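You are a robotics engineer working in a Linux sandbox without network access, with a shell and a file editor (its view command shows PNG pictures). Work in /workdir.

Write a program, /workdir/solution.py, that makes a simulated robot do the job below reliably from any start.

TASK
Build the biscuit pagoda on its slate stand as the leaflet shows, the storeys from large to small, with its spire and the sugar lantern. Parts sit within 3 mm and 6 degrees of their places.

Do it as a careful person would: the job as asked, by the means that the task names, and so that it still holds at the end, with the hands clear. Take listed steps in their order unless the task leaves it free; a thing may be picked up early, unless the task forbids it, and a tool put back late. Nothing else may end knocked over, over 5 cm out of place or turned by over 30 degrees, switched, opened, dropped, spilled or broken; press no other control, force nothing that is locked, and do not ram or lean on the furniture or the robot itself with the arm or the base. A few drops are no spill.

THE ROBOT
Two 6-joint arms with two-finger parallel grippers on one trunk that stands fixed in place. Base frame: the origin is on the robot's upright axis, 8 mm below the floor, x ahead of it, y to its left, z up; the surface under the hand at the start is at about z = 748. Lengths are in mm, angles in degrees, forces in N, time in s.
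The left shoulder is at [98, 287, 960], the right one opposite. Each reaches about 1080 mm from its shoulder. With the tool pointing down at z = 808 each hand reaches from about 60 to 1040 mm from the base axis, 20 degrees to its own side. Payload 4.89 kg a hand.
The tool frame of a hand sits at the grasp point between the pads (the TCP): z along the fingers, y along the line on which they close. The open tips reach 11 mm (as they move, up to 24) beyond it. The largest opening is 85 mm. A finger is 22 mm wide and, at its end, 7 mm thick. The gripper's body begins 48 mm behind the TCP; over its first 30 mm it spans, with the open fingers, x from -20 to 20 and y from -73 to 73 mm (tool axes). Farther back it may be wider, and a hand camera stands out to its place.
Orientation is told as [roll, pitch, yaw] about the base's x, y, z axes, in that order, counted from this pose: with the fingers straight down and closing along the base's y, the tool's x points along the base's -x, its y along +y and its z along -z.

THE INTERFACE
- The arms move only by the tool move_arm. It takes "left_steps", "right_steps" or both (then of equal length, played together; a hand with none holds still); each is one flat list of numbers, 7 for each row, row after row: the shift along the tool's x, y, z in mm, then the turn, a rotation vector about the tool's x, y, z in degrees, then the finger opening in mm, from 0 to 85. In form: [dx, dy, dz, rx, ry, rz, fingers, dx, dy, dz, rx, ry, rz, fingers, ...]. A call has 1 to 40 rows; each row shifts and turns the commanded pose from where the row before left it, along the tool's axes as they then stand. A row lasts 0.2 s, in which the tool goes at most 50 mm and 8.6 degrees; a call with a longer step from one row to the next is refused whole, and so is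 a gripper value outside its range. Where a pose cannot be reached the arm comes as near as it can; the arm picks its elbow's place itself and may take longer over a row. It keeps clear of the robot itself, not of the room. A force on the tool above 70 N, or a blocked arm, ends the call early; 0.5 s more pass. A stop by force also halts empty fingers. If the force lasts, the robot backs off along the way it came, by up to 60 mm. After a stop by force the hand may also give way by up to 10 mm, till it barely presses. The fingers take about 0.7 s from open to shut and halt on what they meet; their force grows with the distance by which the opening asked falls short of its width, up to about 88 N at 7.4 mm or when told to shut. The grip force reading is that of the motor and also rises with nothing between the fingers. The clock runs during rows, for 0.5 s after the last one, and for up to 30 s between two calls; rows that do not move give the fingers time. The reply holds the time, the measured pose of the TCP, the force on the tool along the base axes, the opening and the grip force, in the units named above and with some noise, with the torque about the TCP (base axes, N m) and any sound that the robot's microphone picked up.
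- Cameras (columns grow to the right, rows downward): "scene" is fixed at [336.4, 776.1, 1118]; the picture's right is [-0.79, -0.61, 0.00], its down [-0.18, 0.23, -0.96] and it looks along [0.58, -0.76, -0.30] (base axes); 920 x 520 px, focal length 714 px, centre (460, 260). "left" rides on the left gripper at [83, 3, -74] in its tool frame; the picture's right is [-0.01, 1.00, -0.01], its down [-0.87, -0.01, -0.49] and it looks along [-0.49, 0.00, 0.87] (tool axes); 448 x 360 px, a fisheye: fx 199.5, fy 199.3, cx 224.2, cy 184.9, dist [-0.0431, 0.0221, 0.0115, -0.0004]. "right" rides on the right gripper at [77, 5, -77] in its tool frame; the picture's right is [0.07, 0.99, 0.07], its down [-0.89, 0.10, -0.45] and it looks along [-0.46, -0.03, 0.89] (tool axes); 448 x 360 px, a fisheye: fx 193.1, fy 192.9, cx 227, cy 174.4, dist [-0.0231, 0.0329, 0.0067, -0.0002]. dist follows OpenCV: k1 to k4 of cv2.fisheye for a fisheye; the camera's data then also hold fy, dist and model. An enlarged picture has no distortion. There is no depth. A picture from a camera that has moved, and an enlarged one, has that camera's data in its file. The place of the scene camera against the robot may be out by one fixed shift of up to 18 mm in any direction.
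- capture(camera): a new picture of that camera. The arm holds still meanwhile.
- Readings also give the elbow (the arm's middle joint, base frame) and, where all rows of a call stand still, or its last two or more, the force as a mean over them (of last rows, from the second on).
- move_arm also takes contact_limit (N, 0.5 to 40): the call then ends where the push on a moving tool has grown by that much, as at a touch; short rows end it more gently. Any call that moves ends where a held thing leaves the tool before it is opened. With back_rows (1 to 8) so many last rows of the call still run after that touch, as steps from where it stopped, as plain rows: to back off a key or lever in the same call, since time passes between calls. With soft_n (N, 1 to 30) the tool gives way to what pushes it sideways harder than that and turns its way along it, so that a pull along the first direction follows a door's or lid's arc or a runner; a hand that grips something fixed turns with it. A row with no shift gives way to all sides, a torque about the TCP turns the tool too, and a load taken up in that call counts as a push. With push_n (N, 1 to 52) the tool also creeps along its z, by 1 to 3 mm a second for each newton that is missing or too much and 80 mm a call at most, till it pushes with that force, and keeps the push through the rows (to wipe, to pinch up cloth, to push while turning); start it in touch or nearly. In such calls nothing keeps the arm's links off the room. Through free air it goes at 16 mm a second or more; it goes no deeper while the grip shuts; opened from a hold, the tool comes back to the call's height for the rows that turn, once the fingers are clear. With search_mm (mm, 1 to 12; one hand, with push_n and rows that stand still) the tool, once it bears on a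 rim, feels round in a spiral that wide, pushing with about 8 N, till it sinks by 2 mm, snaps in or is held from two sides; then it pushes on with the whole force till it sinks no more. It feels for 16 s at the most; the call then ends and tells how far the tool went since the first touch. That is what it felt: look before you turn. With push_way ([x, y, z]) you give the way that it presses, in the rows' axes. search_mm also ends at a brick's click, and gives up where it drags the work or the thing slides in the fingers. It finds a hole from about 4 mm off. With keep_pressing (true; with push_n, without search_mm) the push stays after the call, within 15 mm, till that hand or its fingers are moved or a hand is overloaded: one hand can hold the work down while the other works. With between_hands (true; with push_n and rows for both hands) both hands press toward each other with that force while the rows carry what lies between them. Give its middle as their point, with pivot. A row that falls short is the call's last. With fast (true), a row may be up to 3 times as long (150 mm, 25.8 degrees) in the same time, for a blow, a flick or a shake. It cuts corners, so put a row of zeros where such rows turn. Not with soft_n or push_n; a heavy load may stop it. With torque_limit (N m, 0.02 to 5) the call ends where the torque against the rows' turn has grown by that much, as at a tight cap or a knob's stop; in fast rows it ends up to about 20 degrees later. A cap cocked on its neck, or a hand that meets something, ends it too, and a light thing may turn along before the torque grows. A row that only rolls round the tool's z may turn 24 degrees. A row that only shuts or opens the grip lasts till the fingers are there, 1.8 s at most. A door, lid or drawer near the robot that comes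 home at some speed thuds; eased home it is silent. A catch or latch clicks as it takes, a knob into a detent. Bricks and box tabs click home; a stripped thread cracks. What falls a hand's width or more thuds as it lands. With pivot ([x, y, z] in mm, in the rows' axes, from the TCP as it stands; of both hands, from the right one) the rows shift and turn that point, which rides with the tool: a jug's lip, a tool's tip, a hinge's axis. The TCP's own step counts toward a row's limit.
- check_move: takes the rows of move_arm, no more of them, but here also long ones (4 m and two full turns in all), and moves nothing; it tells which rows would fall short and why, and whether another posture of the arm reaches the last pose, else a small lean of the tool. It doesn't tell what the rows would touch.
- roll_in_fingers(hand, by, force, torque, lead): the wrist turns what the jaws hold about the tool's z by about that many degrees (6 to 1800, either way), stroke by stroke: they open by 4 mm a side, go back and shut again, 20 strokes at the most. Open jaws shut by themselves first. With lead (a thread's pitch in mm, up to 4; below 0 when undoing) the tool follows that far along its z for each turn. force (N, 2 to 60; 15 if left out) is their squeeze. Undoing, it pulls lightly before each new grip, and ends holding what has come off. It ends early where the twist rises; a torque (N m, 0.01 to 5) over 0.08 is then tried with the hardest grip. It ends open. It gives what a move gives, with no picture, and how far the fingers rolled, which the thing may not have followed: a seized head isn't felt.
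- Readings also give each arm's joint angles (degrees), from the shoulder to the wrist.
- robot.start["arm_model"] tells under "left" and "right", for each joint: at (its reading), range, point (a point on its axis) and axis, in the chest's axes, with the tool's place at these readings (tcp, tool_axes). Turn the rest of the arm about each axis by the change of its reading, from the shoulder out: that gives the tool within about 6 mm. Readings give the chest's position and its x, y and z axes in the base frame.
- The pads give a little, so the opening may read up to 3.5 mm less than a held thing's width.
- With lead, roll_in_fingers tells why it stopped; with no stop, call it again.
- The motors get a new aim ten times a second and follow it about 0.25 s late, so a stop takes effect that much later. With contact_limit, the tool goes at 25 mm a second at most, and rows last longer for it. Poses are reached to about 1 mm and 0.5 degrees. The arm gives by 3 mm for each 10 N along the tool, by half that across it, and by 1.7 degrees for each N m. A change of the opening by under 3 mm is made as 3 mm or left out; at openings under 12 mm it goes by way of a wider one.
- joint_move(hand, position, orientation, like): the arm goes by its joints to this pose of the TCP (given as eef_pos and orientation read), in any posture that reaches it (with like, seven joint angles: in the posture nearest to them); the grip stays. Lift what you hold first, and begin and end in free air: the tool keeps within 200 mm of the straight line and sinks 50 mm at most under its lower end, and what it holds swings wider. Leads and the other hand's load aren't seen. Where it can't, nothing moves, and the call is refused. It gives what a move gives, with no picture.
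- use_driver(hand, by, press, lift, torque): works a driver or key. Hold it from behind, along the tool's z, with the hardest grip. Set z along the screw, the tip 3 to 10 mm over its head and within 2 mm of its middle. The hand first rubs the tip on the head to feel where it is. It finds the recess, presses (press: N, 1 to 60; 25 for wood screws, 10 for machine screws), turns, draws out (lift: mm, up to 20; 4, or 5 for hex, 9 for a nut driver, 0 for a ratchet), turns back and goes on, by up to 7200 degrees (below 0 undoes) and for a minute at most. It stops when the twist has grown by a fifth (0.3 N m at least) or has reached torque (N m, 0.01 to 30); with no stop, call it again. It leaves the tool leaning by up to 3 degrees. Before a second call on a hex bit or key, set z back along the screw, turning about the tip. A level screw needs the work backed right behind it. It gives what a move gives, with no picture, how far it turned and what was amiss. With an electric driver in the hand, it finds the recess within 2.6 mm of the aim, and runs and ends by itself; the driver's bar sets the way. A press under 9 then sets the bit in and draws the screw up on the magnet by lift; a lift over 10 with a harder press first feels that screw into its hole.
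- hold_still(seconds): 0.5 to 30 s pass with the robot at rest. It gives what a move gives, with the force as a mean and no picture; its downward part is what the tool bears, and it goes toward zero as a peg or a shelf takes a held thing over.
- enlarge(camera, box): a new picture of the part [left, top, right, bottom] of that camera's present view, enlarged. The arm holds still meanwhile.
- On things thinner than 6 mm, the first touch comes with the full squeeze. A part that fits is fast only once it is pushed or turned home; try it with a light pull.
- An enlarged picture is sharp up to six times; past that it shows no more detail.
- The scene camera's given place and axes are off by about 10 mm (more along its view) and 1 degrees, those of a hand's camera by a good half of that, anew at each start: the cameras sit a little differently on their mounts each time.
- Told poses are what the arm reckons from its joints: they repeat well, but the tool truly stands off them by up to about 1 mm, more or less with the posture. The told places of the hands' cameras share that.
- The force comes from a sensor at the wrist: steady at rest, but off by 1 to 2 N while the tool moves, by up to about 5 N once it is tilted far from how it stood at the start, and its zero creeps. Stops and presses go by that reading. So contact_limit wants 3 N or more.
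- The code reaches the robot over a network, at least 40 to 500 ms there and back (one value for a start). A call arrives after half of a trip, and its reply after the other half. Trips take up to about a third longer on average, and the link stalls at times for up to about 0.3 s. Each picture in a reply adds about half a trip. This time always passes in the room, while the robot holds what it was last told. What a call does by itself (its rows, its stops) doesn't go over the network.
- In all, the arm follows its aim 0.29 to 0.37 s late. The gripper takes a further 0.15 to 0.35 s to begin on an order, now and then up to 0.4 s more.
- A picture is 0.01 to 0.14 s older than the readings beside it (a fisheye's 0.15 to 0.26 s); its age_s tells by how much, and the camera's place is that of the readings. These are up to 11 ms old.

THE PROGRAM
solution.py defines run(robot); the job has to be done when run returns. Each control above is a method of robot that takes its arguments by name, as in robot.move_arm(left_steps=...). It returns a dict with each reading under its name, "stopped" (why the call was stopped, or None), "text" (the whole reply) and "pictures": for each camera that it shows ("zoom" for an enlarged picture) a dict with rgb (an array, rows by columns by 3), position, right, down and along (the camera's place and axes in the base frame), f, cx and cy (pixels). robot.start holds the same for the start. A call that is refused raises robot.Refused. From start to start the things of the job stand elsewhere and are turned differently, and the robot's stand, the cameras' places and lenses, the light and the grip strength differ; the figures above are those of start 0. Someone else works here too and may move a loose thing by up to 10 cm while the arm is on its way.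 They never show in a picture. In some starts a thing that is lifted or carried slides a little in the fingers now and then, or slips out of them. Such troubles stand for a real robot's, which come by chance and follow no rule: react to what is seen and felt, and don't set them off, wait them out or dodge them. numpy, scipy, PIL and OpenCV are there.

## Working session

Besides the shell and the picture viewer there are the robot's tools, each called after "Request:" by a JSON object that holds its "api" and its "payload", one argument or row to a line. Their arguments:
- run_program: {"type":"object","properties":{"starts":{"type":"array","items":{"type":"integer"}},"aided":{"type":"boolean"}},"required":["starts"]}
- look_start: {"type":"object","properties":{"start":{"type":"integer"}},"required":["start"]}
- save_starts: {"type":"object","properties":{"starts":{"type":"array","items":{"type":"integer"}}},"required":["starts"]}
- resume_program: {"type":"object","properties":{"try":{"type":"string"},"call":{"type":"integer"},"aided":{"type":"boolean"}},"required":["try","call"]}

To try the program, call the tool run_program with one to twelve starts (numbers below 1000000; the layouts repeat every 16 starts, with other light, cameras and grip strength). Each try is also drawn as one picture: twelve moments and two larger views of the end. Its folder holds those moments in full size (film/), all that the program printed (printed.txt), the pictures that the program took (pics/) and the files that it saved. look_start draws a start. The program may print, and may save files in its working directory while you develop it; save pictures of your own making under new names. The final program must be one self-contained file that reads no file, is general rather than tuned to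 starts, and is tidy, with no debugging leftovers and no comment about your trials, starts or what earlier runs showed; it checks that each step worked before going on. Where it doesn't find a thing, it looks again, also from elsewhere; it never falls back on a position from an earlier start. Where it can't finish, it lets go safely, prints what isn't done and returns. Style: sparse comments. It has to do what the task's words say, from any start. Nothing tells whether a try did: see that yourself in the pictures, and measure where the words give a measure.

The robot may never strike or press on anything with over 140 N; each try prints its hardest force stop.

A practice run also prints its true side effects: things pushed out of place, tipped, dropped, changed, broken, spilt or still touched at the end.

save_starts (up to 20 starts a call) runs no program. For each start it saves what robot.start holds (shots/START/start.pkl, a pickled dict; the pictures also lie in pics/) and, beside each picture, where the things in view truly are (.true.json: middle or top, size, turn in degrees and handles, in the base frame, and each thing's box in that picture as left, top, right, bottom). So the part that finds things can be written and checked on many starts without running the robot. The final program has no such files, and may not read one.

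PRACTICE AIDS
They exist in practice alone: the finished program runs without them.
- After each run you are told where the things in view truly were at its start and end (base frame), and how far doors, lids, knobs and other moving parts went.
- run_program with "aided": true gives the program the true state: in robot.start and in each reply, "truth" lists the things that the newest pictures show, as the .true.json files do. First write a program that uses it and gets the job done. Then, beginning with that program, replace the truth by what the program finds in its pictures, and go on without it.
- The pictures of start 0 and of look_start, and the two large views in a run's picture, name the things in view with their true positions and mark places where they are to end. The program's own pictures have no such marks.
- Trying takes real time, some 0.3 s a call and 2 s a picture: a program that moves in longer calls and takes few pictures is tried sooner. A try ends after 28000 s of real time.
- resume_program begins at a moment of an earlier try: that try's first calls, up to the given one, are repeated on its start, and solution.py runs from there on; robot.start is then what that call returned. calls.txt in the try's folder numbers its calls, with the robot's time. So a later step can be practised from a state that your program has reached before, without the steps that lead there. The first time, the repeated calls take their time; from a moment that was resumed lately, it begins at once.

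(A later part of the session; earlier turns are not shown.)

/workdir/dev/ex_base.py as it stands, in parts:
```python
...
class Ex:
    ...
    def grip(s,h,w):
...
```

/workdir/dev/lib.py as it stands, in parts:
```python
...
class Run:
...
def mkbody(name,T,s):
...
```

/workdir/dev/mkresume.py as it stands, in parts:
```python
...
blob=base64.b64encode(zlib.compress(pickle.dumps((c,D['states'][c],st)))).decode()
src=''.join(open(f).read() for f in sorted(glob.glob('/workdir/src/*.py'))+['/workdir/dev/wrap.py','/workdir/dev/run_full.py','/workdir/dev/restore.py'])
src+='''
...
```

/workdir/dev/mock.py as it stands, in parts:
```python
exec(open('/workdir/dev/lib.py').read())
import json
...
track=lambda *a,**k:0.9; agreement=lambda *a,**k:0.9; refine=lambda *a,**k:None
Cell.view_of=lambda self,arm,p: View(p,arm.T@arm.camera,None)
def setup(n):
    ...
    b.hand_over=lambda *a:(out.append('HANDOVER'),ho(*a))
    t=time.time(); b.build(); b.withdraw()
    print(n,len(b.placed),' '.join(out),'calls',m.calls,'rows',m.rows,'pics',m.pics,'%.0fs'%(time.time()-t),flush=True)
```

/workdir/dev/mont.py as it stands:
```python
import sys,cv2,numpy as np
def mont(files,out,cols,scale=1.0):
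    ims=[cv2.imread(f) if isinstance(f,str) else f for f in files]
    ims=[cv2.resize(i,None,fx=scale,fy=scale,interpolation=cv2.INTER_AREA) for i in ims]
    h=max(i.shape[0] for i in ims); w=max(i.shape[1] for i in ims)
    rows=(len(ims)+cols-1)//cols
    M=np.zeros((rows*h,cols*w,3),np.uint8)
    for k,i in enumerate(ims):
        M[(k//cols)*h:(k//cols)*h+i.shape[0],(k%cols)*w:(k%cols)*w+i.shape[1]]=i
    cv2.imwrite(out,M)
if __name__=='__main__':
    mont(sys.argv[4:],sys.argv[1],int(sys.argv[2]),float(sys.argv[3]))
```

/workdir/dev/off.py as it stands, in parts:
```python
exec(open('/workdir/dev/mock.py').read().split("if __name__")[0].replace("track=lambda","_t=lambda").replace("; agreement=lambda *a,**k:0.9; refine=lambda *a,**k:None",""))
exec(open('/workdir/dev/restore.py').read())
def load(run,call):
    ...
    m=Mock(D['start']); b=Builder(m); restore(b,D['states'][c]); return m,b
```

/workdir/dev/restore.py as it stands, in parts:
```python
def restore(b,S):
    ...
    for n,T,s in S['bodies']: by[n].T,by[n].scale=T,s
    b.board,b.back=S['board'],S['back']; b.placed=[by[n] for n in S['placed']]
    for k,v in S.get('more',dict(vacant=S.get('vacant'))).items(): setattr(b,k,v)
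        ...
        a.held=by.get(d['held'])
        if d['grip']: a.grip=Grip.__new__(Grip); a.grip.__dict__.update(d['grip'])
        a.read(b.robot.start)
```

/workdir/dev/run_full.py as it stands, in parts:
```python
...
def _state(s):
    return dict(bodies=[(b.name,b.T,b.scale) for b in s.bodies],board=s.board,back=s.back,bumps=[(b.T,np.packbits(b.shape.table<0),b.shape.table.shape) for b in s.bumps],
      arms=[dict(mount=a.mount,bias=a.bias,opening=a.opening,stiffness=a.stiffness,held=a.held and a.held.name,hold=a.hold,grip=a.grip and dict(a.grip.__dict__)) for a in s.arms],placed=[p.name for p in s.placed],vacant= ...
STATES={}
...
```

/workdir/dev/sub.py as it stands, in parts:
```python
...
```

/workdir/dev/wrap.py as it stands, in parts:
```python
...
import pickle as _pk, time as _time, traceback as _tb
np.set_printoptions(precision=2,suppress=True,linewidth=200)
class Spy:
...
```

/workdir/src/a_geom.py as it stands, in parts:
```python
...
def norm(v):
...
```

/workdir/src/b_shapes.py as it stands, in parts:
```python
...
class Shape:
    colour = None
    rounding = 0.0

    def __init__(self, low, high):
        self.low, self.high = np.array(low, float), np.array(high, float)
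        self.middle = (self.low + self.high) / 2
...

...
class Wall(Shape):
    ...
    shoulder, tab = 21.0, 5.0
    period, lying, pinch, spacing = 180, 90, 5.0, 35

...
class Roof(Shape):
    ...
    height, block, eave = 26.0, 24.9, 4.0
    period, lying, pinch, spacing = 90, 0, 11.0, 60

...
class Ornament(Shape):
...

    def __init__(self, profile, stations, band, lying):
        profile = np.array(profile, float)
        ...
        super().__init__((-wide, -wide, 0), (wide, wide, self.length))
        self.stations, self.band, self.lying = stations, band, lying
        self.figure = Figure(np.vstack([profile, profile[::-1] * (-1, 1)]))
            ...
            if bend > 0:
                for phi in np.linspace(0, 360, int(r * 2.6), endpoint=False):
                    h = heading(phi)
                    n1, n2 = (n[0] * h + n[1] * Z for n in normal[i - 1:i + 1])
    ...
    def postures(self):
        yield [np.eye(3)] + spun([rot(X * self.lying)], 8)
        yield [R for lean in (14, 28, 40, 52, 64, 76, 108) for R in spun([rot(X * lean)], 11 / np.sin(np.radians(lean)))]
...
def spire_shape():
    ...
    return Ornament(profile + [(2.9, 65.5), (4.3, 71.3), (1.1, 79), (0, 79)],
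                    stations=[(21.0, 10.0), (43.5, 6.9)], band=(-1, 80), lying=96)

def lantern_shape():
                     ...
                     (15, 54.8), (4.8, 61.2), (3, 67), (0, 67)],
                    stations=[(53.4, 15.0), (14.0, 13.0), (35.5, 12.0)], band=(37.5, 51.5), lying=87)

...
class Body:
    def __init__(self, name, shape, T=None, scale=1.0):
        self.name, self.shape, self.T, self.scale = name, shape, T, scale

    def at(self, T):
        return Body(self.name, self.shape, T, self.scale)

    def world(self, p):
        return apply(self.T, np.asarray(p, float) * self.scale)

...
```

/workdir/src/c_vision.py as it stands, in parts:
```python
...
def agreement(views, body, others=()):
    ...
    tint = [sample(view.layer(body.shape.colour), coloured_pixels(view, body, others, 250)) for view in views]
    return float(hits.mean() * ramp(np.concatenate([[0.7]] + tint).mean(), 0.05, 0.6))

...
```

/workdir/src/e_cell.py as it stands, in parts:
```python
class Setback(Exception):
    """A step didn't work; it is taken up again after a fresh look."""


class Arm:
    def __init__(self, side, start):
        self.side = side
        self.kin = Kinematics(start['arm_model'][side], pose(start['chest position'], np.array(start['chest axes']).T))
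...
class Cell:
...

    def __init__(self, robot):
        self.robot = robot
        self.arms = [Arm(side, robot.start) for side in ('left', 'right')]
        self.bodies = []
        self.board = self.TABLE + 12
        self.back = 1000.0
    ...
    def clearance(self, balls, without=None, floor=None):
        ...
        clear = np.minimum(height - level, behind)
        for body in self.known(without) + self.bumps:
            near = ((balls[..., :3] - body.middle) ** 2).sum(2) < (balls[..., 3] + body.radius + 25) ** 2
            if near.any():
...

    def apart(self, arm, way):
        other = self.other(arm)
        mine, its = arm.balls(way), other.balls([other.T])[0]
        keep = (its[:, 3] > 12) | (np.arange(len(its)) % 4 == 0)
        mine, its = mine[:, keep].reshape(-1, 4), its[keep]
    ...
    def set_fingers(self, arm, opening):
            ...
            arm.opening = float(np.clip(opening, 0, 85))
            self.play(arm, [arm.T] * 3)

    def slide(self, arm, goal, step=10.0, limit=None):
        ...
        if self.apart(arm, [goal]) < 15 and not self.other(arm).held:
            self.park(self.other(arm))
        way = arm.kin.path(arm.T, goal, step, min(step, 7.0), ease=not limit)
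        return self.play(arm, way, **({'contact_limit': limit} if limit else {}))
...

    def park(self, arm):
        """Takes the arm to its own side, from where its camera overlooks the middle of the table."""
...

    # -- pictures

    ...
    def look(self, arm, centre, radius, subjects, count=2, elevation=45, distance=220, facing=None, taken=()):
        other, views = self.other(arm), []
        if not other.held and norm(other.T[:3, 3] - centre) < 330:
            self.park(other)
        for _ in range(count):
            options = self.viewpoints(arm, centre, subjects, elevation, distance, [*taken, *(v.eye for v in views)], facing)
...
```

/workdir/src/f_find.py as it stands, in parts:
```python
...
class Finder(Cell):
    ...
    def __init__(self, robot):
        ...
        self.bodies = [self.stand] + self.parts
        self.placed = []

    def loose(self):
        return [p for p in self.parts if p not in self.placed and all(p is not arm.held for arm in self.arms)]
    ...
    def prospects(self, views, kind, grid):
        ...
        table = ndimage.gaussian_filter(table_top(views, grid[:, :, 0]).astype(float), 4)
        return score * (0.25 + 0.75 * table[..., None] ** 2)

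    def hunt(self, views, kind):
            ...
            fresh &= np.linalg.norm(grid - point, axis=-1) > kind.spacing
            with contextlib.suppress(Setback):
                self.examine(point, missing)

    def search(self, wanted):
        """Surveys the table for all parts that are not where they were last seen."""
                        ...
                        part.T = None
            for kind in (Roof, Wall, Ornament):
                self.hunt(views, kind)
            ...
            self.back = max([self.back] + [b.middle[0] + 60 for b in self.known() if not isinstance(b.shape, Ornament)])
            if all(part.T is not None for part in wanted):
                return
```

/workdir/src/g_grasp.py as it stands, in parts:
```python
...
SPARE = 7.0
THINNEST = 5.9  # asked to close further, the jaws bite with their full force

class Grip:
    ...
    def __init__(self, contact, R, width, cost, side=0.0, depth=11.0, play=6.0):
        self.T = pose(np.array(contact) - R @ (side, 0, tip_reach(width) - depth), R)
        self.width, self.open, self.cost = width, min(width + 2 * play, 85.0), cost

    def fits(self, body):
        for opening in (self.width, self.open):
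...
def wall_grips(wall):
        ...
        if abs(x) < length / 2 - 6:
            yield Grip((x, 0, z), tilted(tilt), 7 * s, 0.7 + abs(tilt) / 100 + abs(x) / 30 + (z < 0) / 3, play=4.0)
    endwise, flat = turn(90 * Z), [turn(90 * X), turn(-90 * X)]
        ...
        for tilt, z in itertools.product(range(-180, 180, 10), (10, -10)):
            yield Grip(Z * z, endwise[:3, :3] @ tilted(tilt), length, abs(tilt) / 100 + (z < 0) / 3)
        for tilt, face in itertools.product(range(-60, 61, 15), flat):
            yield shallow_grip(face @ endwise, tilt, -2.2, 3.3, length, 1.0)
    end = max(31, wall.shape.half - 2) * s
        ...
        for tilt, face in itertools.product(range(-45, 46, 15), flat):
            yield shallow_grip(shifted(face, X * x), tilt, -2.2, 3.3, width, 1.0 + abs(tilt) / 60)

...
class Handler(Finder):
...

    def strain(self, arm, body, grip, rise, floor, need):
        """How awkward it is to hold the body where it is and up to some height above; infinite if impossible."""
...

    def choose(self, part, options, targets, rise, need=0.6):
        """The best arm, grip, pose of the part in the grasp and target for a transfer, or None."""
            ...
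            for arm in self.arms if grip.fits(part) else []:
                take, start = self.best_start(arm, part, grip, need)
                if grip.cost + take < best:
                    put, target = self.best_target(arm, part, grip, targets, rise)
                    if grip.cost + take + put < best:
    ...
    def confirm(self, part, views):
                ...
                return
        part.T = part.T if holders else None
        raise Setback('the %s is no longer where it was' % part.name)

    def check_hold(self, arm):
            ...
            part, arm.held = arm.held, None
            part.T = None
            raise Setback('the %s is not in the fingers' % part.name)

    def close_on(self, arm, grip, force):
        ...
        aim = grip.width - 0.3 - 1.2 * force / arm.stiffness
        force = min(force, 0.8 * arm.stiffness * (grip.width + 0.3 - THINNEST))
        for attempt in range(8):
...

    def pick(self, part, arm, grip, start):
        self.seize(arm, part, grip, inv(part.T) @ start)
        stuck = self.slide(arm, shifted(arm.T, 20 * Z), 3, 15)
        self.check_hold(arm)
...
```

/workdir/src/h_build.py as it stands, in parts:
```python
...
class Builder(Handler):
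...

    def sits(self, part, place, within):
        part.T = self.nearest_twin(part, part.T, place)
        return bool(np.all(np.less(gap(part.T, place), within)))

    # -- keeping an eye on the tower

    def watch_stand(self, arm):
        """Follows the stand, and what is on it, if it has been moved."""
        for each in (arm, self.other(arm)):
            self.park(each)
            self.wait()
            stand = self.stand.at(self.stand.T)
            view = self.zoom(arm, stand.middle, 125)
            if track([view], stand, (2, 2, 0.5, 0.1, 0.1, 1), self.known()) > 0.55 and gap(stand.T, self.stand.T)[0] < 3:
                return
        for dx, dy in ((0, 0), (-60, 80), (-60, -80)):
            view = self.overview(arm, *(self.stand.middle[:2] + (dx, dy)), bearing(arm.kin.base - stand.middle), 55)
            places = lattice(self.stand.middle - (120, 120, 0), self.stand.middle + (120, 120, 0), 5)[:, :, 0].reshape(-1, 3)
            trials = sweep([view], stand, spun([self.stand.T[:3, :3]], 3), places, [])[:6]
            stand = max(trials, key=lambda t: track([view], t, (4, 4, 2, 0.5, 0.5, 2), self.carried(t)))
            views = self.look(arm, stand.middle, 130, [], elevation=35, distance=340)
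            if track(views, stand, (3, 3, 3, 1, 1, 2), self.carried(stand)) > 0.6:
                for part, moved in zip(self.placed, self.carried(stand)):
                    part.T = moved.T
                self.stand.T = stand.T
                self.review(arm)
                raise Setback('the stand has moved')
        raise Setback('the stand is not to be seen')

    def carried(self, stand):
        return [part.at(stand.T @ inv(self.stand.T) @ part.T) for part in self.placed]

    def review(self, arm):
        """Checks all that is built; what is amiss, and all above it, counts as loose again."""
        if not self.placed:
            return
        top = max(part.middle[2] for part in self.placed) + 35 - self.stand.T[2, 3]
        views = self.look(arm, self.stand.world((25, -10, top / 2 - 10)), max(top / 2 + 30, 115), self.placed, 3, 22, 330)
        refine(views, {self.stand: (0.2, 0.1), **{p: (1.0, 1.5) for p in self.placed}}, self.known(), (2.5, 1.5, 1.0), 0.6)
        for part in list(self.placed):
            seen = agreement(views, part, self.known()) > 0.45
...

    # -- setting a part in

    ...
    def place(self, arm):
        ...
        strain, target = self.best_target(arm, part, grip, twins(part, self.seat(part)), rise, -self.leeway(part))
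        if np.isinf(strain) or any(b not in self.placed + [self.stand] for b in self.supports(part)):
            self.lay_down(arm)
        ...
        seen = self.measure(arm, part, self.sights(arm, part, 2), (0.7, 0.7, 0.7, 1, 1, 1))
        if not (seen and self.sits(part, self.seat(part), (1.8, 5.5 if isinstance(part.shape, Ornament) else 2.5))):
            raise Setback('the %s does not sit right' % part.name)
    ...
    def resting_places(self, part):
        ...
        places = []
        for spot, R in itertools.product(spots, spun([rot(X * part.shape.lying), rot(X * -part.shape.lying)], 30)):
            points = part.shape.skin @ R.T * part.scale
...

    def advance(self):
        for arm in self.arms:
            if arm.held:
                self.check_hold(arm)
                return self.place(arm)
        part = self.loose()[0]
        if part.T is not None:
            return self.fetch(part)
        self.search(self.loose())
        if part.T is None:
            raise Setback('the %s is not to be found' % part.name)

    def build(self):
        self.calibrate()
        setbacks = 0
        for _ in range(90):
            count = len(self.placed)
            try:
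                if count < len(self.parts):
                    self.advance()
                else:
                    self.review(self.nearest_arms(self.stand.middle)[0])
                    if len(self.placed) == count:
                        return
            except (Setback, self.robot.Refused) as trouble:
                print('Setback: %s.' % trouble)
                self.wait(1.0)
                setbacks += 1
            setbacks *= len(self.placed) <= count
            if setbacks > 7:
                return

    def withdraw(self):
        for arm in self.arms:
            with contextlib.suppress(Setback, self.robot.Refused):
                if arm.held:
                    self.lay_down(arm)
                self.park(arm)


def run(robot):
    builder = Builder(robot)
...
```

```bash
cd /workdir && cat > dev/tr.py <<'E'
exec(open('/workdir/dev/lib.py').read())
r=Run(sys.argv[1]); last={}
for c in sorted(r.views):
    for t in r.views[c][0]['truth'] or []:
        k=t['name'],t['tilt']>150
        if sys.argv[2] in t['name'] and (k not in last or norm(np.subtract(t['centre'],last[k]))>float(sys.argv[3] if len(sys.argv)>3 else 8)):
            print(c,t['name'],t['centre'],t['yaw'],t['tilt']); last[k]=t['centre']
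E
python dev/tr.py 023_start10 spire; grep -E "> (search|examine)" runs/023_start10/log.txt | awk '{n=substr($1,2)+0; if(n>940)print}' | sed -E 's/^\[([0-9]+) [0-9]+\] > (s|e)[a-z]* (\[[^]]*\])?.*/\1\2\3/; s/\.[0-9]*//g; s/ +/ /g' | tr '\n' ' '
```

```text
10 gilded chocolate spire [743.0, -420.0, 793.0] -118.0 0
899 gilded chocolate spire [743.0, -420.0, 812.0] -115.0 1
902 gilded chocolate spire [578.0, -244.0, 1082.0] -53.0 33
907 gilded chocolate spire [838.0, 42.0, 1029.0] -86.0 1
911 gilded chocolate spire [837.0, 41.0, 1019.0] -86.0 1
935 gilded chocolate spire [839.0, 41.0, 1003.0] -86.0 0
1712 gilded chocolate spire [836.0, 205.0, 766.0] 176.0 96
1802 gilded chocolate spire [837.0, 204.0, 785.0] -178.0 96
1807 gilded chocolate spire [839.0, 40.0, 1028.0] -56.0 0
1811 gilded chocolate spire [839.0, 41.0, 1019.0] -56.0 1
1839 gilded chocolate spire [838.0, 42.0, 1003.0] -56.0 0
948s 994e[790 215 763] 1000e[ 805 -300 763] 1006e[795 190 758] 1012e[ 800 -365 763] 1018e[985 195 758] 1024e[975 225 763] 1030e[785 315 763] 1036e[790 345 758] 1042e[885 345 758] 1048e[880 320 763] 1054e[885 220 763] 1060e[965 205 768] 1066e[885 190 763] 1072e[975 350 758] 1123e[ 805 -300 763] 1129e[ 800 -365 763] 1135e[790 195 768] 1141e[785 315 763] 1147e[785 340 763] 1153e[795 215 758] 1159e[975 350 758] 1165e[980 325 758] 1171e[980 195 763] 1177e[880 320 763] 1183e[875 350 763] 1189e[980 220 758] 1195e[885 220 763] 1201e[795 175 758] 1252e[790 185 763] 1258e[790 210 763] 1264e[ 800 -295 763] 1270e[ 805 -370 763] 1276e[885 190 763] 1282e[790 325 758] 1288e[885 215 763] 1294e[885 340 758] 1300e[880 315 763] 1306e[975 195 763] 1312e[985 220 758] 1318e[805 200 748] 1324e[1045 65 798] 1330e[780 345 763] 1337s 1382e[795 190 758] 1388e[ 805 -300 763] 1394e[ 805 -370 763] 1400e[795 215 758] 1406e[785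 315 763] 1412e[790 340 758] 1418e[975 220 763] 1424e[975 195 763] 1430e[880 320 763] 1436e[885 345 758] 1442e[890 215 758] 1448e[885 190 763] 1454e[995 200 753] 1460e[975 350 758] 1511e[ 805 -295 758] 1517e[ 800 -365 763] 1523e[795 185 763] 1529e[795 210 763] 1535e[785 340 763] 1541e[790 315 763] 1547e[980 325 758] 1553e[975 350 758] 1559e[880 320 763] 1565e[880 345 758] 1571e[985 215 758] 1577e[885 220 763] 1583e[885 190 763] 1589e[975 195 763] 1640e[ 805 -300 763] 1646e[ 800 -365 763] 1652e[790 185 763] 1658e[790 215 763] 1664e[790 320 758] 1670e[805 200 753] 1676e[880 330 763] 1682e[885 190 763] 1688e[790 345 758] 1694e[885 220 763] 1700e[985 195 758] 1706e[1030 65 808] 1712e[975 225 763] 1718e[970 320 763] 1725s 1770e[835 225 768] 
```

```bash
cd /workdir && cp -r src /tmp/src_023 && python - <<'E'
import sys; sys.path.insert(0,'dev')
from sub import *
sub('e_cell.py',
("""        for body in self.known(without) + self.bumps:
""","""        ghosts = [b.at(b.last) for b in self.bodies if b.T is None and b.last is not None]
        for body in self.known(without) + self.bumps + ghosts:
"""),
("""    def apart(self, arm, way):
        other = self.other(arm)
        mine, its = arm.balls(way), other.balls([other.T])[0]
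""","""    def apart(self, arm, way, other_pose=None):
        other = self.other(arm)
        mine, its = arm.balls(way), other.balls([other.T if other_pose is None else other_pose])[0]
"""),
("""            self.play(arm, [arm.T] * 3)
""","""            if self.play(arm, [arm.T] * 3):
                self.wait(0.8)
"""),
("""            self.park(self.other(arm))
        way = arm.kin.path(arm.T, goal, step""","""            self.park(self.other(arm), [goal])
        way = arm.kin.path(arm.T, goal, step"""),
("""                self.park(self.other(arm))
                corners""","""                self.park(self.other(arm), [goal, shifted(goal, 150 * Z)])
                corners"""),
("""        if not other.held and norm(other.T[:3, 3] - centre) < 330:
            self.park(other)
""","""        if not other.held:
            self.park(other, [self.eye_pose(arm, centre, bearing(arm.kin.base - centre), rise, distance) for rise in (elevation, 70)])
"""))
cut('e_cell.py','    def park(self, arm):','    # -- pictures','''    def home(self, arm):
        """A pose on the arm's own side from which its camera overlooks the middle of the table."""
        return self.eye_pose(arm, np.array([800, 70, self.board + 60]), 125 * np.sign(arm.kin.base[1]), 27, 560)

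    def park(self, arm, needed=()):
        """Takes the arm home, or further aside if the other one needs the room now or at these poses; tells which."""
        other = self.other(arm)
        free = self.apart(other, [other.T, *needed], self.home(arm)) > 60
        goal = self.home(arm) if free else pose((500, 1.42 * arm.kin.base[1], self.board + 300), DOWN)
        if sum(gap(arm.T, goal)) > 30:
            self.travel(arm, goal, make_room=False)
        return free

''')
sub('b_shapes.py',("""        self.name, self.shape, self.T, self.scale = name, shape, T, scale

""","""        self.name, self.shape, self.T, self.scale = name, shape, T, scale
        self.last = None

    def lose(self):
        self.last, self.T = self.T, None

"""))
sub('g_grasp.py',
("yield Grip((x, 0, z), tilted(tilt), 7 * s, 0.7 + abs(tilt) / 100 + abs(x) / 30 + (z < 0) / 3, play=4.0)","yield Grip((x, 0, z), tilted(tilt), 7 * s, abs(tilt) / 100 + abs(x) / 30 + (z < 0) / 3, play=4.0)"),
("length, abs(tilt) / 100 + (z < 0) / 3)","length, EDGEWISE + abs(tilt) / 100 + (z < 0) / 3)"),
("-2.2, 3.3, length, 1.0)","-2.2, 3.3, length, EDGEWISE + 1)"),
("width, 1.0 + abs(tilt) / 60)","width, EDGEWISE + 1 + abs(tilt) / 60)"),
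("THINNEST = 5.9 ","EDGEWISE = 4.0  # cost of gripping a biscuit by its edges, which may crumble\nTHINNEST = 5.9 "),
("""        part.T = part.T if holders else None
""","""        if not holders:
            part.lose()
"""),
("""            part.T = None
""","""            part.lose()
"""))
E
cat > /tmp/g.py <<'E'
exec(open('/workdir/dev/orn.py').read())
for run in sys.argv[1:]:
    r,b=from_survey(run)
    for p in b.parts[:8]:
        if isinstance(p.shape,Roof): b.vacant.append(p.T[:3,3])
        p.T=b.seat(p); b.placed.append(p)
    print(run,'board %.1f'%b.board,b.vacant,'small roof',brief(b.parts[8].T))
    for part in (b.lantern,b.spire):
        print(part.name,part.T[:3,3],part.T[:3,2])
        places=b.resting_places(part); n=0
        for st in part.shape.stations:
          for need in (0.6,-1.5,-3.5):
            take=set();put=set();both=set()
            for g in ornament_grips(part,[st]):
                if not g.fits(part): continue
                tl=round(angle_about(Y,-Z,g.T[:3,2])); arm=b.arms[1]
                a=np.isfinite(b.best_start(arm,part,g,need)[0]); c=np.isfinite(b.best_target(arm,part,g,places,25)[0])
                if a: take.add(tl)
                if c: put.add(tl)
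                if a and c: both.add(tl)
            print(' ',st,need,'take',sorted(take),'put',sorted(put),'both',sorted(both))
            if take: break
E
time python /tmp/g.py 008_start24 008_start30
```

```text
008_start24 sugar lantern (array([ 765., -258.,    5.]), array([0.03, 0.77, 0.64]))
008_start24 spire (array([ 642., -282.,    2.]), array([-0.99,  0.05, -0.14]))
  stand [789.69 -22.71 776.73] [0.06 0.06 9.33] hole [892. -41. 757.]
008_start30 sugar lantern (array([ 694., -264.,    4.]), array([-1.  ,  0.  , -0.04]))
008_start30 spire (array([ 670., -244.,    0.]), array([-0.99,  0.04, -0.11]))
  stand [752.13  43.04 779.57] [  -0.37   -0.03 -150.82] hole [654.  26. 761.]
008_start24 board 753.3 [array([ 918.98, -191.51,  753.55]), array([ 906.69, -342.6 ,  753.62])] small roof [ 767.34 -189.39  753.64] [ 0.07 -0.14 82.31]
sugar lantern [ 765.01 -258.36  757.66] [0.03 0.77 0.64]
  (53.4, 15.0) 0.6 take [-90, -75, -60, -45, -30, 45, 60, 75, 90, 105] put [] both []
  (14.0, 13.0) 0.6 take [-90, -75, -60, -45, -30, 30, 45, 60, 75, 90, 105] put [] both []
  (35.5, 12.0) 0.6 take [-90, -75, -60, -45, 45, 60, 75, 90, 105] put [] both []
spire [ 641.62 -282.5   754.95] [-0.99  0.05 -0.14]
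  (21.0, 10.0) 0.6 take [75, 90, 105] put [] both []
  (43.5, 6.9) 0.6 take [90, 105] put [] both []
008_start30 board 756.9 [array([ 935.61, -158.93,  757.24]), array([ 934.58, -292.72,  757.18])] small roof [ 761.03 -152.6   757.13] [ 0.25 -0.05 23.69]
sugar lantern [ 694.23 -263.74  760.88] [-1.    0.   -0.04]
  (53.4, 15.0) 0.6 take [] put [] both []
  (53.4, 15.0) -1.5 take [60, 75, 90] put [] both []
  (14.0, 13.0) 0.6 take [60, 75, 90, 105] put [] both []
  (35.5, 12.0) 0.6 take [] put [] both []
  (35.5, 12.0) -1.5 take [60, 75, 90, 105] put [] both []
spire [ 669.91 -244.4   757.27] [-0.99  0.04 -0.11]
  (21.0, 10.0) 0.6 take [] put [] both []
  (21.0, 10.0) -1.5 take [] put [] both []
  (21.0, 10.0) -3.5 take [] put [] both []
  (43.5, 6.9) 0.6 take [] put [] both []
  (43.5, 6.9) -1.5 take [90, 105] put [] both []
real	0m35.779s
user	0m35.773s
sys	0m0.142s
```

```bash
cd /workdir && python - <<'E'
import sys; sys.path.insert(0,'dev')
from sub import *
sub('b_shapes.py',("period, lying, pinch, spacing = 180, 90, 5.0, 35","period, lying, pinch, spacing = 180, 90 * X, 5.0, 35"),
("period, lying, pinch, spacing = 90, 0, 11.0, 60","period, lying, pinch, spacing = 90, 0 * X, 11.0, 60"),
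("spun([rot(X * self.lying)], 8)","spun([rot(self.lying)], 8)"),("lying=96)","lying=96 * Y)"),("lying=87)","lying=87 * Y)"))
sub('h_build.py',("spun([rot(X * part.shape.lying), rot(X * -part.shape.lying)], 30)","spun([rot(part.shape.lying), rot(-part.shape.lying)], 30)"))
sub('/workdir/dev/mock.py',("    t=time.time(); b.build()","""    adv=b.advance; fails=[0]
    def advance():
        if fails[0]>2: raise KeyError
        try: return adv()
        except Setback: fails[0]+=1; raise
    b.advance=advance
    t=time.time()
    with contextlib.suppress(KeyError): b.build()
    pass"""))
E
(timeout 280 python dev/mock.py 008_start24 008_start18 & timeout 280 python dev/mock.py 008_start30 7; wait)
```

```text
008_start24 11 sl:R25/11 sr:R0/0 sl:R42/45 s:L8/89 calls 143 rows 1002 pics 47 15s
008_start30 11 sr:R0/0 sl:NONE s:NONE sl:R32/27 sl:R27/60 s:L6/89 calls 150 rows 956 pics 47 17s
008_start18 11 sr:L18/17 sl:R59/59(6s) s:L7/89 calls 127 rows 899 pics 45 16s
7 11 lwu:L0/0 lwd:L0/0 lr:R12/12 mwu:L0/0 mwd:L0/0 mr:R6/6 swu:L0/0 swd:L0/0 sr:L0/0 sl:L14/15 s:R6/90 calls 454 rows 2761 pics 169 22s/workdir/src/e_cell.py:204: UserWarning: Gimbal lock detected. Setting third angle to zero since it is not possible to uniquely determine all angles.
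  stopped = self.play(arm, way)
/workdir/src/e_cell.py:177: UserWarning: Gimbal lock detected. Setting third angle to zero since it is not possible to uniquely determine all angles.
  return self.play(arm, way, **({'contact_limit': limit} if limit else {}))
/workdir/src/e_cell.py:168: UserWarning: Gimbal lock detected. Setting third angle to zero since it is not possible to uniquely determine all angles.
  if self.play(arm, [arm.T] * 3):
```

```bash
cd /workdir && python - <<'E'
import sys; sys.path.insert(0,'dev')
from sub import *
sub('g_grasp.py',
("force = min(force, 0.8 * arm.stiffness","force = min(0.75 * force, 0.8 * arm.stiffness"),
("""                take, start = self.best_start(arm, part, grip, need)
""","""                take, start = self.best_start(arm, part, grip, need)
                take += self.habit(arm, part, grip)
"""),
("""    def choose(self, part, options""","""    def habit(self, arm, part, grip):
        \"\"\"Cost of taking a part yet again in much the same way.\"\"\"
        times = sum(a is arm and p is part and gap(T, grip.T)[1] < 20 for a, p, T in self.tried)
        return 1.2 * max(0, times - 1)

    def choose(self, part, options"""),
("""    def strain(self, arm, body""","""    def __init__(self, robot):
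        super().__init__(robot)
        self.tried = []

    def strain(self, arm, body"""),
("""    def pick(self, part, arm, grip, start):
""","""    def pick(self, part, arm, grip, start):
        self.tried.append((arm, part, grip.T))
"""))
sub('b_shapes.py',("""                for phi in np.linspace(0, 360, int(r * 2.6), endpoint=False):
""","""                for phi in np.linspace(0, 360, int(r * (2.6 if r > 8 else 1.5)), endpoint=False) + 23 * i:
"""))
sub('f_find.py',("""        self.placed = []
""","""        self.placed = []
        self.examined = []
"""),
("""        return score * (0.25 + 0.75 * table[..., None] ** 2)
""","""        for point in self.examined:
            score[np.linalg.norm(grid[:, :, 0, :2] - point[:2], axis=-1) < 20] *= 0.7
        return score * (0.25 + 0.75 * table[..., None] ** 2)
"""),
("""            with contextlib.suppress(Setback):
                self.examine(point, missing)
""","""            self.examined.append(point)
            with contextlib.suppress(Setback):
                self.examine(point, missing)
"""))
cut('f_find.py','    def search(self, wanted):','            for kind in (Roof, Wall, Ornament):','''    def landing(self, point):
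        """Where the middle of a part comes to rest if it falls straight down from this point."""
        while point[2] > self.board + 16 and min(b.distance(point) for b in self.known()) > 14:
            point = point - 2 * Z
        return point

    def search(self, wanted):
        """Looks for a part below where it was last seen, then all over the table, along with any others that are missing."""
        if wanted.last is not None:
            with contextlib.suppress(Setback):
                self.examine(self.landing(wanted.at(wanted.last).middle), [wanted])
        for attempt in range(3):
            if all(part.T is not None for part in self.parts) or attempt == 2 and wanted.T is not None:
                return
            views = [view for arm in self.arms[::-1] for view in self.survey(arm, attempt)]
            for part in self.loose() if attempt else []:
                if part.T is not None:
                    nearest = sorted(views, key=lambda v: norm(v.eye - part.middle))[:4]
                    if agreement(nearest, part, self.known()) < 0.3:
                        part.lose()
''')
sub('f_find.py',("""            if all(part.T is not None for part in wanted):
                return
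""",""))
cut('h_build.py','    def sits(self','    # -- setting a part in','''    def sits(self, part, place, within):
        part.T = self.nearest_twin(part, part.T, place)
        return bool(np.all(np.less(gap(part.T, place), within)))

    def borne(self, part):
        return all(b is self.stand or b in self.placed for b in self.supports(part))

    def seated(self, part):
        return self.sits(part, self.seat(part), (1.8, 5.5 if isinstance(part.shape, Ornament) else 2.5))

    # -- keeping an eye on the tower

    def tower_at(self, T):
        return [body.at(T @ inv(self.stand.T) @ body.T) for body in [self.stand] + self.placed]

    def fit_stand(self, views, T, doubt):
        """Fits the stand from this pose; gives the share of its edges that are borne out, their surplus, and the pose."""
        stand, *tower = self.tower_at(T)
        others = tower + [arm.held for arm in self.arms if arm.held]
        quality = track(views, stand, (doubt, doubt, 1, 0.3, 0.3, doubt / 2), others)
        return quality, (quality - 0.4) * sum(len(t) for t in traces(views, stand, others)), stand.T

    def stand_leads(self, arm):
        yield self.stand.T
        middle = self.stand.middle
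        places = lattice(middle - (120, 120, 0), middle + (120, 120, 0), 5)[:, :, 0].reshape(-1, 3)
        for swing in (0, -35, 35):
            view = self.overview(arm, *middle[:2], bearing(arm.kin.base - middle) + swing, 55)
            trials = sweep([view], self.stand, [rot(Z * yaw) @ self.stand.T[:3, :3] for yaw in range(-60, 61, 3)], places, [])
            yield max((self.fit_stand([view], trial.T, 4) for trial in trials[:10]), key=lambda fit: fit[1])[2]

    def watch_stand(self, arm):
        """Follows the stand, and what is on it, if it has been moved."""
        if not self.park(arm):
            return
        self.wait()
        quality, _, T = self.fit_stand([self.zoom(arm, self.stand.middle, 125)], self.stand.T, 2)
        shift = T[:3, 3] - self.stand.T[:3, 3]
        if quality > 0.55 and norm(shift) < 8 and norm(cross(shift, unit(T[:3, 3] - arm.T[:3, 3]))) < 2.5:
            return
        for lead in self.stand_leads(arm):
            views = self.look(arm, self.stand.at(lead).middle, 125, [], elevation=35, distance=340)
            quality, _, T = self.fit_stand(views, lead, 4)
            if quality > 0.58:
                if np.all(np.less(gap(T, self.stand.T), (2, 1))):
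                    return
                for body, moved in zip([self.stand] + self.placed, self.tower_at(T)):
                    body.T = moved.T
                self.review(arm)
                raise Setback('the stand has moved')
        raise Setback('the stand is not to be seen')

    def review(self, arm):
        """Checks all that is built; what is amiss, and all above it, counts as loose again."""
        def in_place(part):
            return part.T is not None and self.sits(part, self.stand.T @ self.nominal(part), (3, 6))

        if not self.placed:
            return
        top = max(part.middle[2] for part in self.placed) + 35 - self.stand.T[2, 3]
        views = self.look(arm, self.stand.world((25, -10, top / 2 - 10)), max(top / 2 + 30, 115), self.placed, 3, 22, 330)
        refine(views, {self.stand: (0.2, 0.1), **{p: (1.0, 1.5) for p in self.placed}}, self.known(), (2.5, 1.5, 1.0), 0.6)
        for part in self.placed[::-1]:
            if isinstance(part.shape, Wall) and any(isinstance(p.shape, Roof) and part in self.supports(p) for p in self.placed):
                continue
            if agreement(views, part, self.known()) < 0.45 or not in_place(part):
                with contextlib.suppress(Setback):
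                    self.confirm(part, self.look(arm, part.middle, part.radius + 8, [part], elevation=35))
            if not in_place(part):
                self.placed.remove(part)
        for part in list(self.placed):
            if not self.borne(part):
                self.placed.remove(part)

''')
sub('h_build.py',
("if np.isinf(strain) or any(b not in self.placed + [self.stand] for b in self.supports(part)):","if np.isinf(strain) or not self.borne(part):"),
("self.sits(part, self.seat(part), (1.8, 5.5 if isinstance(part.shape, Ornament) else 2.5))):","self.seated(part)):"))
cut('h_build.py','    def advance(self):','def run(robot)','''    def advance(self):
        for arm in self.arms:
            if arm.held:
                self.check_hold(arm)
                arm.grip.goes += 1
                return self.place(arm) if arm.grip.goes % 4 else self.lay_down(arm)
        part = self.loose()[0]
        if part.T is None:
            self.search(part)
        elif self.borne(part) and self.seated(part):
            self.confirm(part, self.look(self.nearest_arms(part.middle)[0], part.middle, part.radius + 8, [part], elevation=30))
            self.placed += [part] * self.seated(part)
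        else:
            self.fetch(part)
        if part.T is None:
            raise Setback('the %s is not to be found' % part.name, weight=3)

    def build(self):
        self.calibrate()
        setbacks = 0
        for _ in range(90):
            count = len(self.placed)
            try:
                if count < len(self.parts):
                    self.advance()
                else:
                    self.review(self.nearest_arms(self.stand.middle)[0])
                    if len(self.placed) == count:
                        return
            except (Setback, self.robot.Refused) as trouble:
                print('Setback: %s.' % trouble)
                self.wait(1.0)
                setbacks += getattr(trouble, 'weight', 1)
            setbacks *= len(self.placed) <= count
            if setbacks > 9:
                return

    def withdraw(self):
        for arm in self.arms:
            with contextlib.suppress(Setback, self.robot.Refused):
                if arm.held:
                    self.lay_down(arm)
            with contextlib.suppress(Setback, self.robot.Refused):
                if arm.held:
                    self.slide(arm, shifted(arm.T, Z * (self.board - arm.held.middle[2])), 3, limit=4)
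                    self.let_go(arm)
        for arm in self.arms * 2:
            with contextlib.suppress(Setback, self.robot.Refused):
                self.park(arm)


''')
sub('e_cell.py',('''after a fresh look."""
''','''after a fresh look."""

    def __init__(self, what, weight=1):
        super().__init__(what)
        self.weight = weight
'''))
sub('g_grasp.py',("""min(width + 2 * play, 85.0), cost
""","""min(width + 2 * play, 85.0), cost
        self.goes = 0
"""))
sub('/workdir/dev/wrap.py',("            s.n+=1\n","            s.n+=1\n            if s.n>1750: raise KeyError('dev call limit')\n"),("np.set_printoptions","import warnings; warnings.filterwarnings('ignore','Gimbal')\nnp.set_printoptions"))
sub('/workdir/dev/lib.py',("np.set_printoptions","import warnings; warnings.filterwarnings('ignore','Gimbal')\nnp.set_printoptions"))
sub('/workdir/dev/run_full.py',("vacant=list(s.vacant))","vacant=list(s.vacant),last=[b.last for b in s.bodies])"))
sub('/workdir/dev/restore.py',("    b.board,b.back","    for x,l in zip(b.bodies,S.get('last',[])): x.last=l\n    b.board,b.back"),("a.grip.__dict__.update(d['grip'])","a.grip.__dict__.update(dict(d['grip'],goes=0))"))
E
cat > /tmp/t.py <<'E'
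exec(open('/workdir/dev/off.py').read())
m,b=load('023_start12',700); r=Run('023_start12'); b.arms[0].held=None
T0=b.stand.T.copy()
for d,yaw in (((0,0,0),0),((70,-60,0),20),((-40,80,0),-10)):
    N=pose(T0[:3,3]+d,rot(Z*yaw)@T0[:3,:3])
    for x,y in zip([b.stand]+b.placed,b.tower_at(N)): x.T=y.T
    vs=iter([r.view(c) for c in (698,707,716)]); b.overview=lambda *a:next(vs)
    print([np.round(gap(T,T0),1) for T in b.stand_leads(b.arms[1])])
for run in ('023_start10','023_start13','023_start12','023_start7','023_start0'):
    r=Run(run); o=[]
    for R in r.rec:
        if R['kind']=='track' and R['doubt']==(2, 2, 0.5, 0.1, 0.1, 1):
            sh=R['after'][0][1][:3,3]-R['before'][0][1][:3,3]; v=r.views[R['views'][0]][1]
            o.append('%.1f/%.1f'%(norm(sh),norm(cross(sh,unit(R['after'][0][1][:3,3]-v[:3,3])))))
    print(run,*o)
    o=[]
    for R in r.rec:
        B=[mkbody(*b) for b in R['after']]; O=[mkbody(*b) for b in R['others'] if b[0] not in [x.name for x in B]]
        for sp in B:
            if sp.name=='spire' and R['kind']=='refine' or sp.name=='spire' and len(R['views'])<3: o.append('%.2f'%agreement([r.view(c) for c in R['views']][-1 if R['kind']=='track' else 0:],sp,B+O))
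    print('   spire',*o)
E
python /tmp/t.py
```

```text
[array([0., 0.]), array([175.7,  16.3]), array([4.2, 1.6]), array([88.3,  2. ])]
[array([92.2, 20. ]), array([141.4,   4.9]), array([2.2, 0.3]), array([6.7, 1.1])]
[array([89.4, 10. ]), array([157. ,   3.7]), array([100.6,   6.7]), array([86.8,  1.8])]
023_start10 1.7/1.6 1.9/1.8 0.5/0.2 1.3/1.3 1.8/1.6 0.8/0.6 1.0/1.0 1.3/1.0 2.3/0.8 0.7/0.6 3.1/1.0 1.0/0.9 1.4/1.3
   spire 0.75 0.83 0.69 0.57 0.63 0.70 0.46 0.44 0.76 0.70 0.55 0.49 0.47 0.58 0.42 0.46
023_start13 0.9/0.9 1.1/1.1 0.9/0.8 2.3/0.7 1.5/0.4 0.9/0.8 1.2/0.3 1.2/0.6 1.0/0.5 1.1/1.1 1.1/1.1
   spire 0.71 0.81 0.62 0.54 0.51 0.74 0.52 0.34
023_start12 1.0/0.8 0.5/0.5 1.2/0.6 2.0/1.0 1.9/1.3 1.4/0.7 3.6/1.3 4.1/1.3 1.9/1.1 3.2/1.3 2.3/1.2 0.4/0.3 1.0/0.7 1.6/1.4 2.1/1.2
   spire 0.90 0.93 0.88 0.76 0.68 0.50 0.51 0.44 0.64 0.54
023_start7 1.0/0.9 1.3/1.2 0.6/0.2 1.2/1.1 1.2/1.1 0.8/0.2 1.4/1.4 1.1/1.1 1.0/1.0
   spire
023_start0 1.2/1.1 1.3/1.3 0.8/0.8 1.5/1.5 2.7/2.2 0.8/0.5 1.2/1.2 1.1/1.1
   spire
```

```bash
cd /workdir && python - <<'E'
import sys; sys.path.insert(0,'dev')
from sub import *
sub('h_build.py',("range(-60, 61, 3)], places, [])","range(-60, 61, 3)], places, self.placed)"))
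sub('b_shapes.py',("""    rounding = 0.0

""","""    rounding = 0.0
    clarity = 1.0

"""),("def __init__(self, profile, stations, band, lying):","def __init__(self, profile, stations, band, lying, clarity=1.0):"),
("self.stations, self.band, self.lying = stations, band, lying","self.stations, self.band, self.lying, self.clarity = stations, band, lying, clarity"),("lying=96 * Y)","lying=96 * Y, clarity=0.8)"))
sub('c_vision.py',("return float(hits.mean() * ramp(","return float(hits.mean() / body.shape.clarity * ramp("))
E
grep -h "ranked" runs/023*/log.txt | grep -oE "(spire|sugar lantern) 0.[6-9].; (spire|sugar lantern) [0-9.]+" | awk '{print $NF}' | sort -r | head -5 | tr '\n' ' '; python /tmp/t.py | head -3; (timeout 500 python dev/mock.py 0 1 2 3 4 5 6 8 & timeout 500 python dev/mock.py 9 10 11 12 13 14 15; wait)
```

```text
0.69 0.68 0.67 0.66 0.49 [array([0., 0.]), array([1.8, 0.5]), array([4.2, 1.6]), array([8.3, 4.4])]
[array([92.2, 20. ]), array([3.9, 2.4]), array([2.1, 0.2]), array([6.7, 1.1])]
[array([89.4, 10. ]), array([0.7, 0.5]), array([2.1, 0.1]), array([4.1, 0.6])]Traceback (most recent call last):
  File "/workdir/dev/mock.py", line 65, in <module>
    with contextlib.suppress(KeyError): b.build()
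                                        ~~~~~~~^^
  File "/workdir/src/h_build.py", line 313, in build
    self.advance()
    ~~~~~~~~~~~~^^
  File "/workdir/dev/mock.py", line 61, in advance
    try: return adv()
                ~~~^^
  File "/workdir/src/h_build.py", line 294, in advance
    return self.place(arm) if arm.grip.goes % 4 else self.lay_down(arm)
           ~~~~~~~~~~^^^^^
  File "/workdir/src/h_build.py", line 212, in place
    self.watch_stand(self.other(arm))
    ~~~~~~~~~~~~~~~~^^^^^^^^^^^^^^^^^
  File "/workdir/src/h_build.py", line 90, in watch_stand
    quality, _, T = self.fit_stand([self.zoom(arm, self.stand.middle, 125)], self.stand.T, 2)
                    ~~~~~~~~~~~~~~^^^^^^^^^^^^^^^^^^^^^^^^^^^^^^^^^^^^^^^^^^^^^^^^^^^^^^^^^^^
  File "/workdir/src/h_build.py", line 74, in fit_stand
    return quality, (quality - 0.4) * sum(len(t) for t in traces(views, stand, others)), stand.T
                                                          ~~~~~~^^^^^^^^^^^^^^^^^^^^^^
  File "/workdir/src/c_vision.py", line 221, in traces
    return [t for t in (Trace(view, body, others) for view in views) if len(t)]
                       ^^^^^^^^^^^^^^^^^^^^^^^^^^^^^^^^^^^^^^^^^^^^^
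  File "/workdir/src/c_vision.py", line 221, in <genexpr>
    return [t for t in (Trace(view, body, others) for view in views) if len(t)]
                        ~~~~~^^^^^^^^^^^^^^^^^^^^
  File "/workdir/src/c_vision.py", line 167, in __init__
    seen = view.sees(body.world(local), [body] + [b for b in others if b.name != body.name])
  File "/workdir/src/c_vision.py", line 79, in sees
    seen[seen] = in_sight(points[seen], self.eye, self.balls, bodies)
                 ~~~~~~~~^^^^^^^^^^^^^^^^^^^^^^^^^^^^^^^^^^^^^^^^^^^^
  File "/workdir/src/c_vision.py", line 32, in in_sight
    seen = ~behind_balls(balls, points, eye)
            ~~~~~~~~~~~~^^^^^^^^^^^^^^^^^^^^
  File "/workdir/src/c_vision.py", line 21, in behind_balls
    centre, radius = balls[:, :3] - eye, balls[:, 3] + 1.2
                     ~~~~~^^^^^^^
TypeError: 'NoneType' object is not subscriptable
Traceback (most recent call last):
  File "/workdir/dev/mock.py", line 65, in <module>
    with contextlib.suppress(KeyError): b.build()
                                        ~~~~~~~^^
  File "/workdir/src/h_build.py", line 313, in build
    self.advance()
    ~~~~~~~~~~~~^^
  File "/workdir/dev/mock.py", line 61, in advance
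    try: return adv()
                ~~~^^
  File "/workdir/src/h_build.py", line 294, in advance
    return self.place(arm) if arm.grip.goes % 4 else self.lay_down(arm)
           ~~~~~~~~~~^^^^^
  File "/workdir/src/h_build.py", line 212, in place
    self.watch_stand(self.other(arm))
    ~~~~~~~~~~~~~~~~^^^^^^^^^^^^^^^^^
  File "/workdir/src/h_build.py", line 90, in watch_stand
    quality, _, T = self.fit_stand([self.zoom(arm, self.stand.middle, 125)], self.stand.T, 2)
                    ~~~~~~~~~~~~~~^^^^^^^^^^^^^^^^^^^^^^^^^^^^^^^^^^^^^^^^^^^^^^^^^^^^^^^^^^^
  File "/workdir/src/h_build.py", line 74, in fit_stand
    return quality, (quality - 0.4) * sum(len(t) for t in traces(views, stand, others)), stand.T
                                                          ~~~~~~^^^^^^^^^^^^^^^^^^^^^^
  File "/workdir/src/c_vision.py", line 221, in traces
    return [t for t in (Trace(view, body, others) for view in views) if len(t)]
                       ^^^^^^^^^^^^^^^^^^^^^^^^^^^^^^^^^^^^^^^^^^^^^
  File "/workdir/src/c_vision.py", line 221, in <genexpr>
    return [t for t in (Trace(view, body, others) for view in views) if len(t)]
                        ~~~~~^^^^^^^^^^^^^^^^^^^^
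  File "/workdir/src/c_vision.py", line 167, in __init__
    seen = view.sees(body.world(local), [body] + [b for b in others if b.name != body.name])
  File "/workdir/src/c_vision.py", line 79, in sees
    seen[seen] = in_sight(points[seen], self.eye, self.balls, bodies)
                 ~~~~~~~~^^^^^^^^^^^^^^^^^^^^^^^^^^^^^^^^^^^^^^^^^^^^
  File "/workdir/src/c_vision.py", line 32, in in_sight
    seen = ~behind_balls(balls, points, eye)
            ~~~~~~~~~~~~^^^^^^^^^^^^^^^^^^^^
  File "/workdir/src/c_vision.py", line 21, in behind_balls
    centre, radius = balls[:, :3] - eye, balls[:, 3] + 1.2
                     ~~~~~^^^^^^^
TypeError: 'NoneType' object is not subscriptable
```

```bash
cd /workdir && sed -i 's/View(p,arm.T@arm.camera,None)/View(p,arm.T@arm.camera,np.zeros((1,4)))/' dev/mock.py && grep -h "ranked" runs/023*/log.txt | grep -oE "(spire 0.[6-9].; sugar lantern|sugar lantern 0.[6-9].; spire) [0-9.]+" | awk '{print $NF}' | sort -r | head -5 | tr '\n' ' '; echo; (timeout 500 python dev/mock.py 0 1 2 3 4 5 6 8 2>&1 | tail -12 & timeout 500 python dev/mock.py 9 10 11 12 13 14 15 2>&1 | tail -12; wait)
```

```text
0.32 0.27 0.26 0.25 0.25 
9 11 lwu:L0/0 lwd:L0/0 lr:R17/18 mwu:L0/0 mwd:L0/0 mr:R18/18 swu:L0/0 swd:L0/0 sr:L6/6 sl:R14/14 s:R29/29(7s) calls 458 rows 2589 pics 169 24s
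10 11 lwu:L0/0 lwd:L3/0*3 lr:R11/12 mwu:L0/0 mwd:L0/0 mr:R12/12 swu:L45/45 swd:L0/0 sr:R18/18 sl:R14/15 s:R15/14 calls 452 rows 2681 pics 169 22s
11 11 lwu:L0/0 lwd:L0/0 lr:R6/6 mwu:L0/0 mwd:L0/0 mr:R12/12 swu:L0/0 swd:L0/0 sr:L12/12 sl:R27/59 s:R14/14(5s) calls 456 rows 2656 pics 169 24s
12 11 lwu:L0/0 lwd:L0/0 lr:R18/18 mwu:L0/0 mwd:L0/0 mr:R18/18 swu:L0/0 swd:L0/0 sr:L0/0 sl:R15/15 s:L0/0 calls 456 rows 2723 pics 169 18s
13 11 lwu:L14/14 lwd:L0/0 lr:R29/29 mwu:L14/14 mwd:L29/29 mr:R29/29 swu:L15/14 swd:L10/9 sr:L12/11 sl:R29/30 s:R29/29(7s) calls 454 rows 2626 pics 169 23s
14 11 lwu:L0/0 lwd:L0/0 lr:R6/6 mwu:L0/0 mwd:L0/0 mr:R0/0 swu:L0/0 swd:L0/0 sr:R0/0 sl:R27/59 s:R6/90 calls 456 rows 2767 pics 169 19s
15 11 lwu:L0/0 lwd:L0/0 lr:L18/18 mwu:L0/0 mwd:L0/0 mr:R18/18 swu:L0/0 swd:L0/0 sr:L0/0 sl:R14/14 s:L0/0 calls 450 rows 2582 pics 169 20s
0 11 lwu:L0/0 lwd:L0/0 lr:L24/24 mwu:L0/0 mwd:L0/0 mr:R29/30 swu:L0/0 swd:L0/0 sr:L0/0 sl:R14/15 s:L0/0 calls 460 rows 2692 pics 168 19s
1 11 lwu:L0/0 lwd:L0/0 lr:R6/6 mwu:L0/0 mwd:L0/0 mr:R6/6 swu:L0/0 swd:L0/0 sr:L0/0 sl:L44/45(7s) s:R29/29 calls 457 rows 2749 pics 169 29s
2 11 lwu:L0/0 lwd:L0/0 lr:R29/29 mwu:L14/14 mwd:L0/0 mr:R29/29 swu:L14/14 swd:L10/10 sr:L18/18 sl:R59/59(6s) s:L7/90 calls 453 rows 2754 pics 168 27s
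3 11 lwu:L0/0 lwd:L0/0 lr:L18/18 mwu:L0/0 mwd:L0/0 mr:R36/36 swu:L0/0 swd:L0/0 sr:L0/0 sl:R14/14 s:L29/29(8s) calls 456 rows 2606 pics 169 24s
4 11 lwu:L0/0 lwd:L0/0 lr:R18/18 mwu:L14/15 mwd:L0/0 mr:R18/18 swu:L14/15 swd:L14/15 sr:L11/12 sl:L29/30 s:R29/30 calls 451 rows 2653 pics 168 23s
5 11 lwu:L0/0 lwd:L0/0 lr:R12/11 mwu:L0/0 mwd:L0/0 mr:R12/12 swu:L0/0 swd:L0/0 sr:L6/6 sl:R14/15 s:R14/14(7s) calls 454 rows 2730 pics 169 24s
6 11 lwu:L14/14 lwd:L0/0 lr:R18/18 mwu:L0/0 mwd:L0/0 mr:R18/18 swu:L0/0 swd:L0/0 sr:L0/0 sl:R29/29 s:L14/14(9s) calls 453 rows 2862 pics 168 27s
8 11 lwu:L0/0 lwd:L15/14*3 lr:R0/0 mwu:L0/0 mwd:L0/0 mr:R0/0 swu:L15/14*3 swd:L0/0 sl:R25/11 sr:R0/0 sl:R42/45 s:L7/90 calls 468 rows 2854 pics 170 26s
```

```bash
cd /workdir && cat src/*.py dev/wrap.py dev/run_full.py > solution.py && python -c "import solution"
```

```text
(no output)
```

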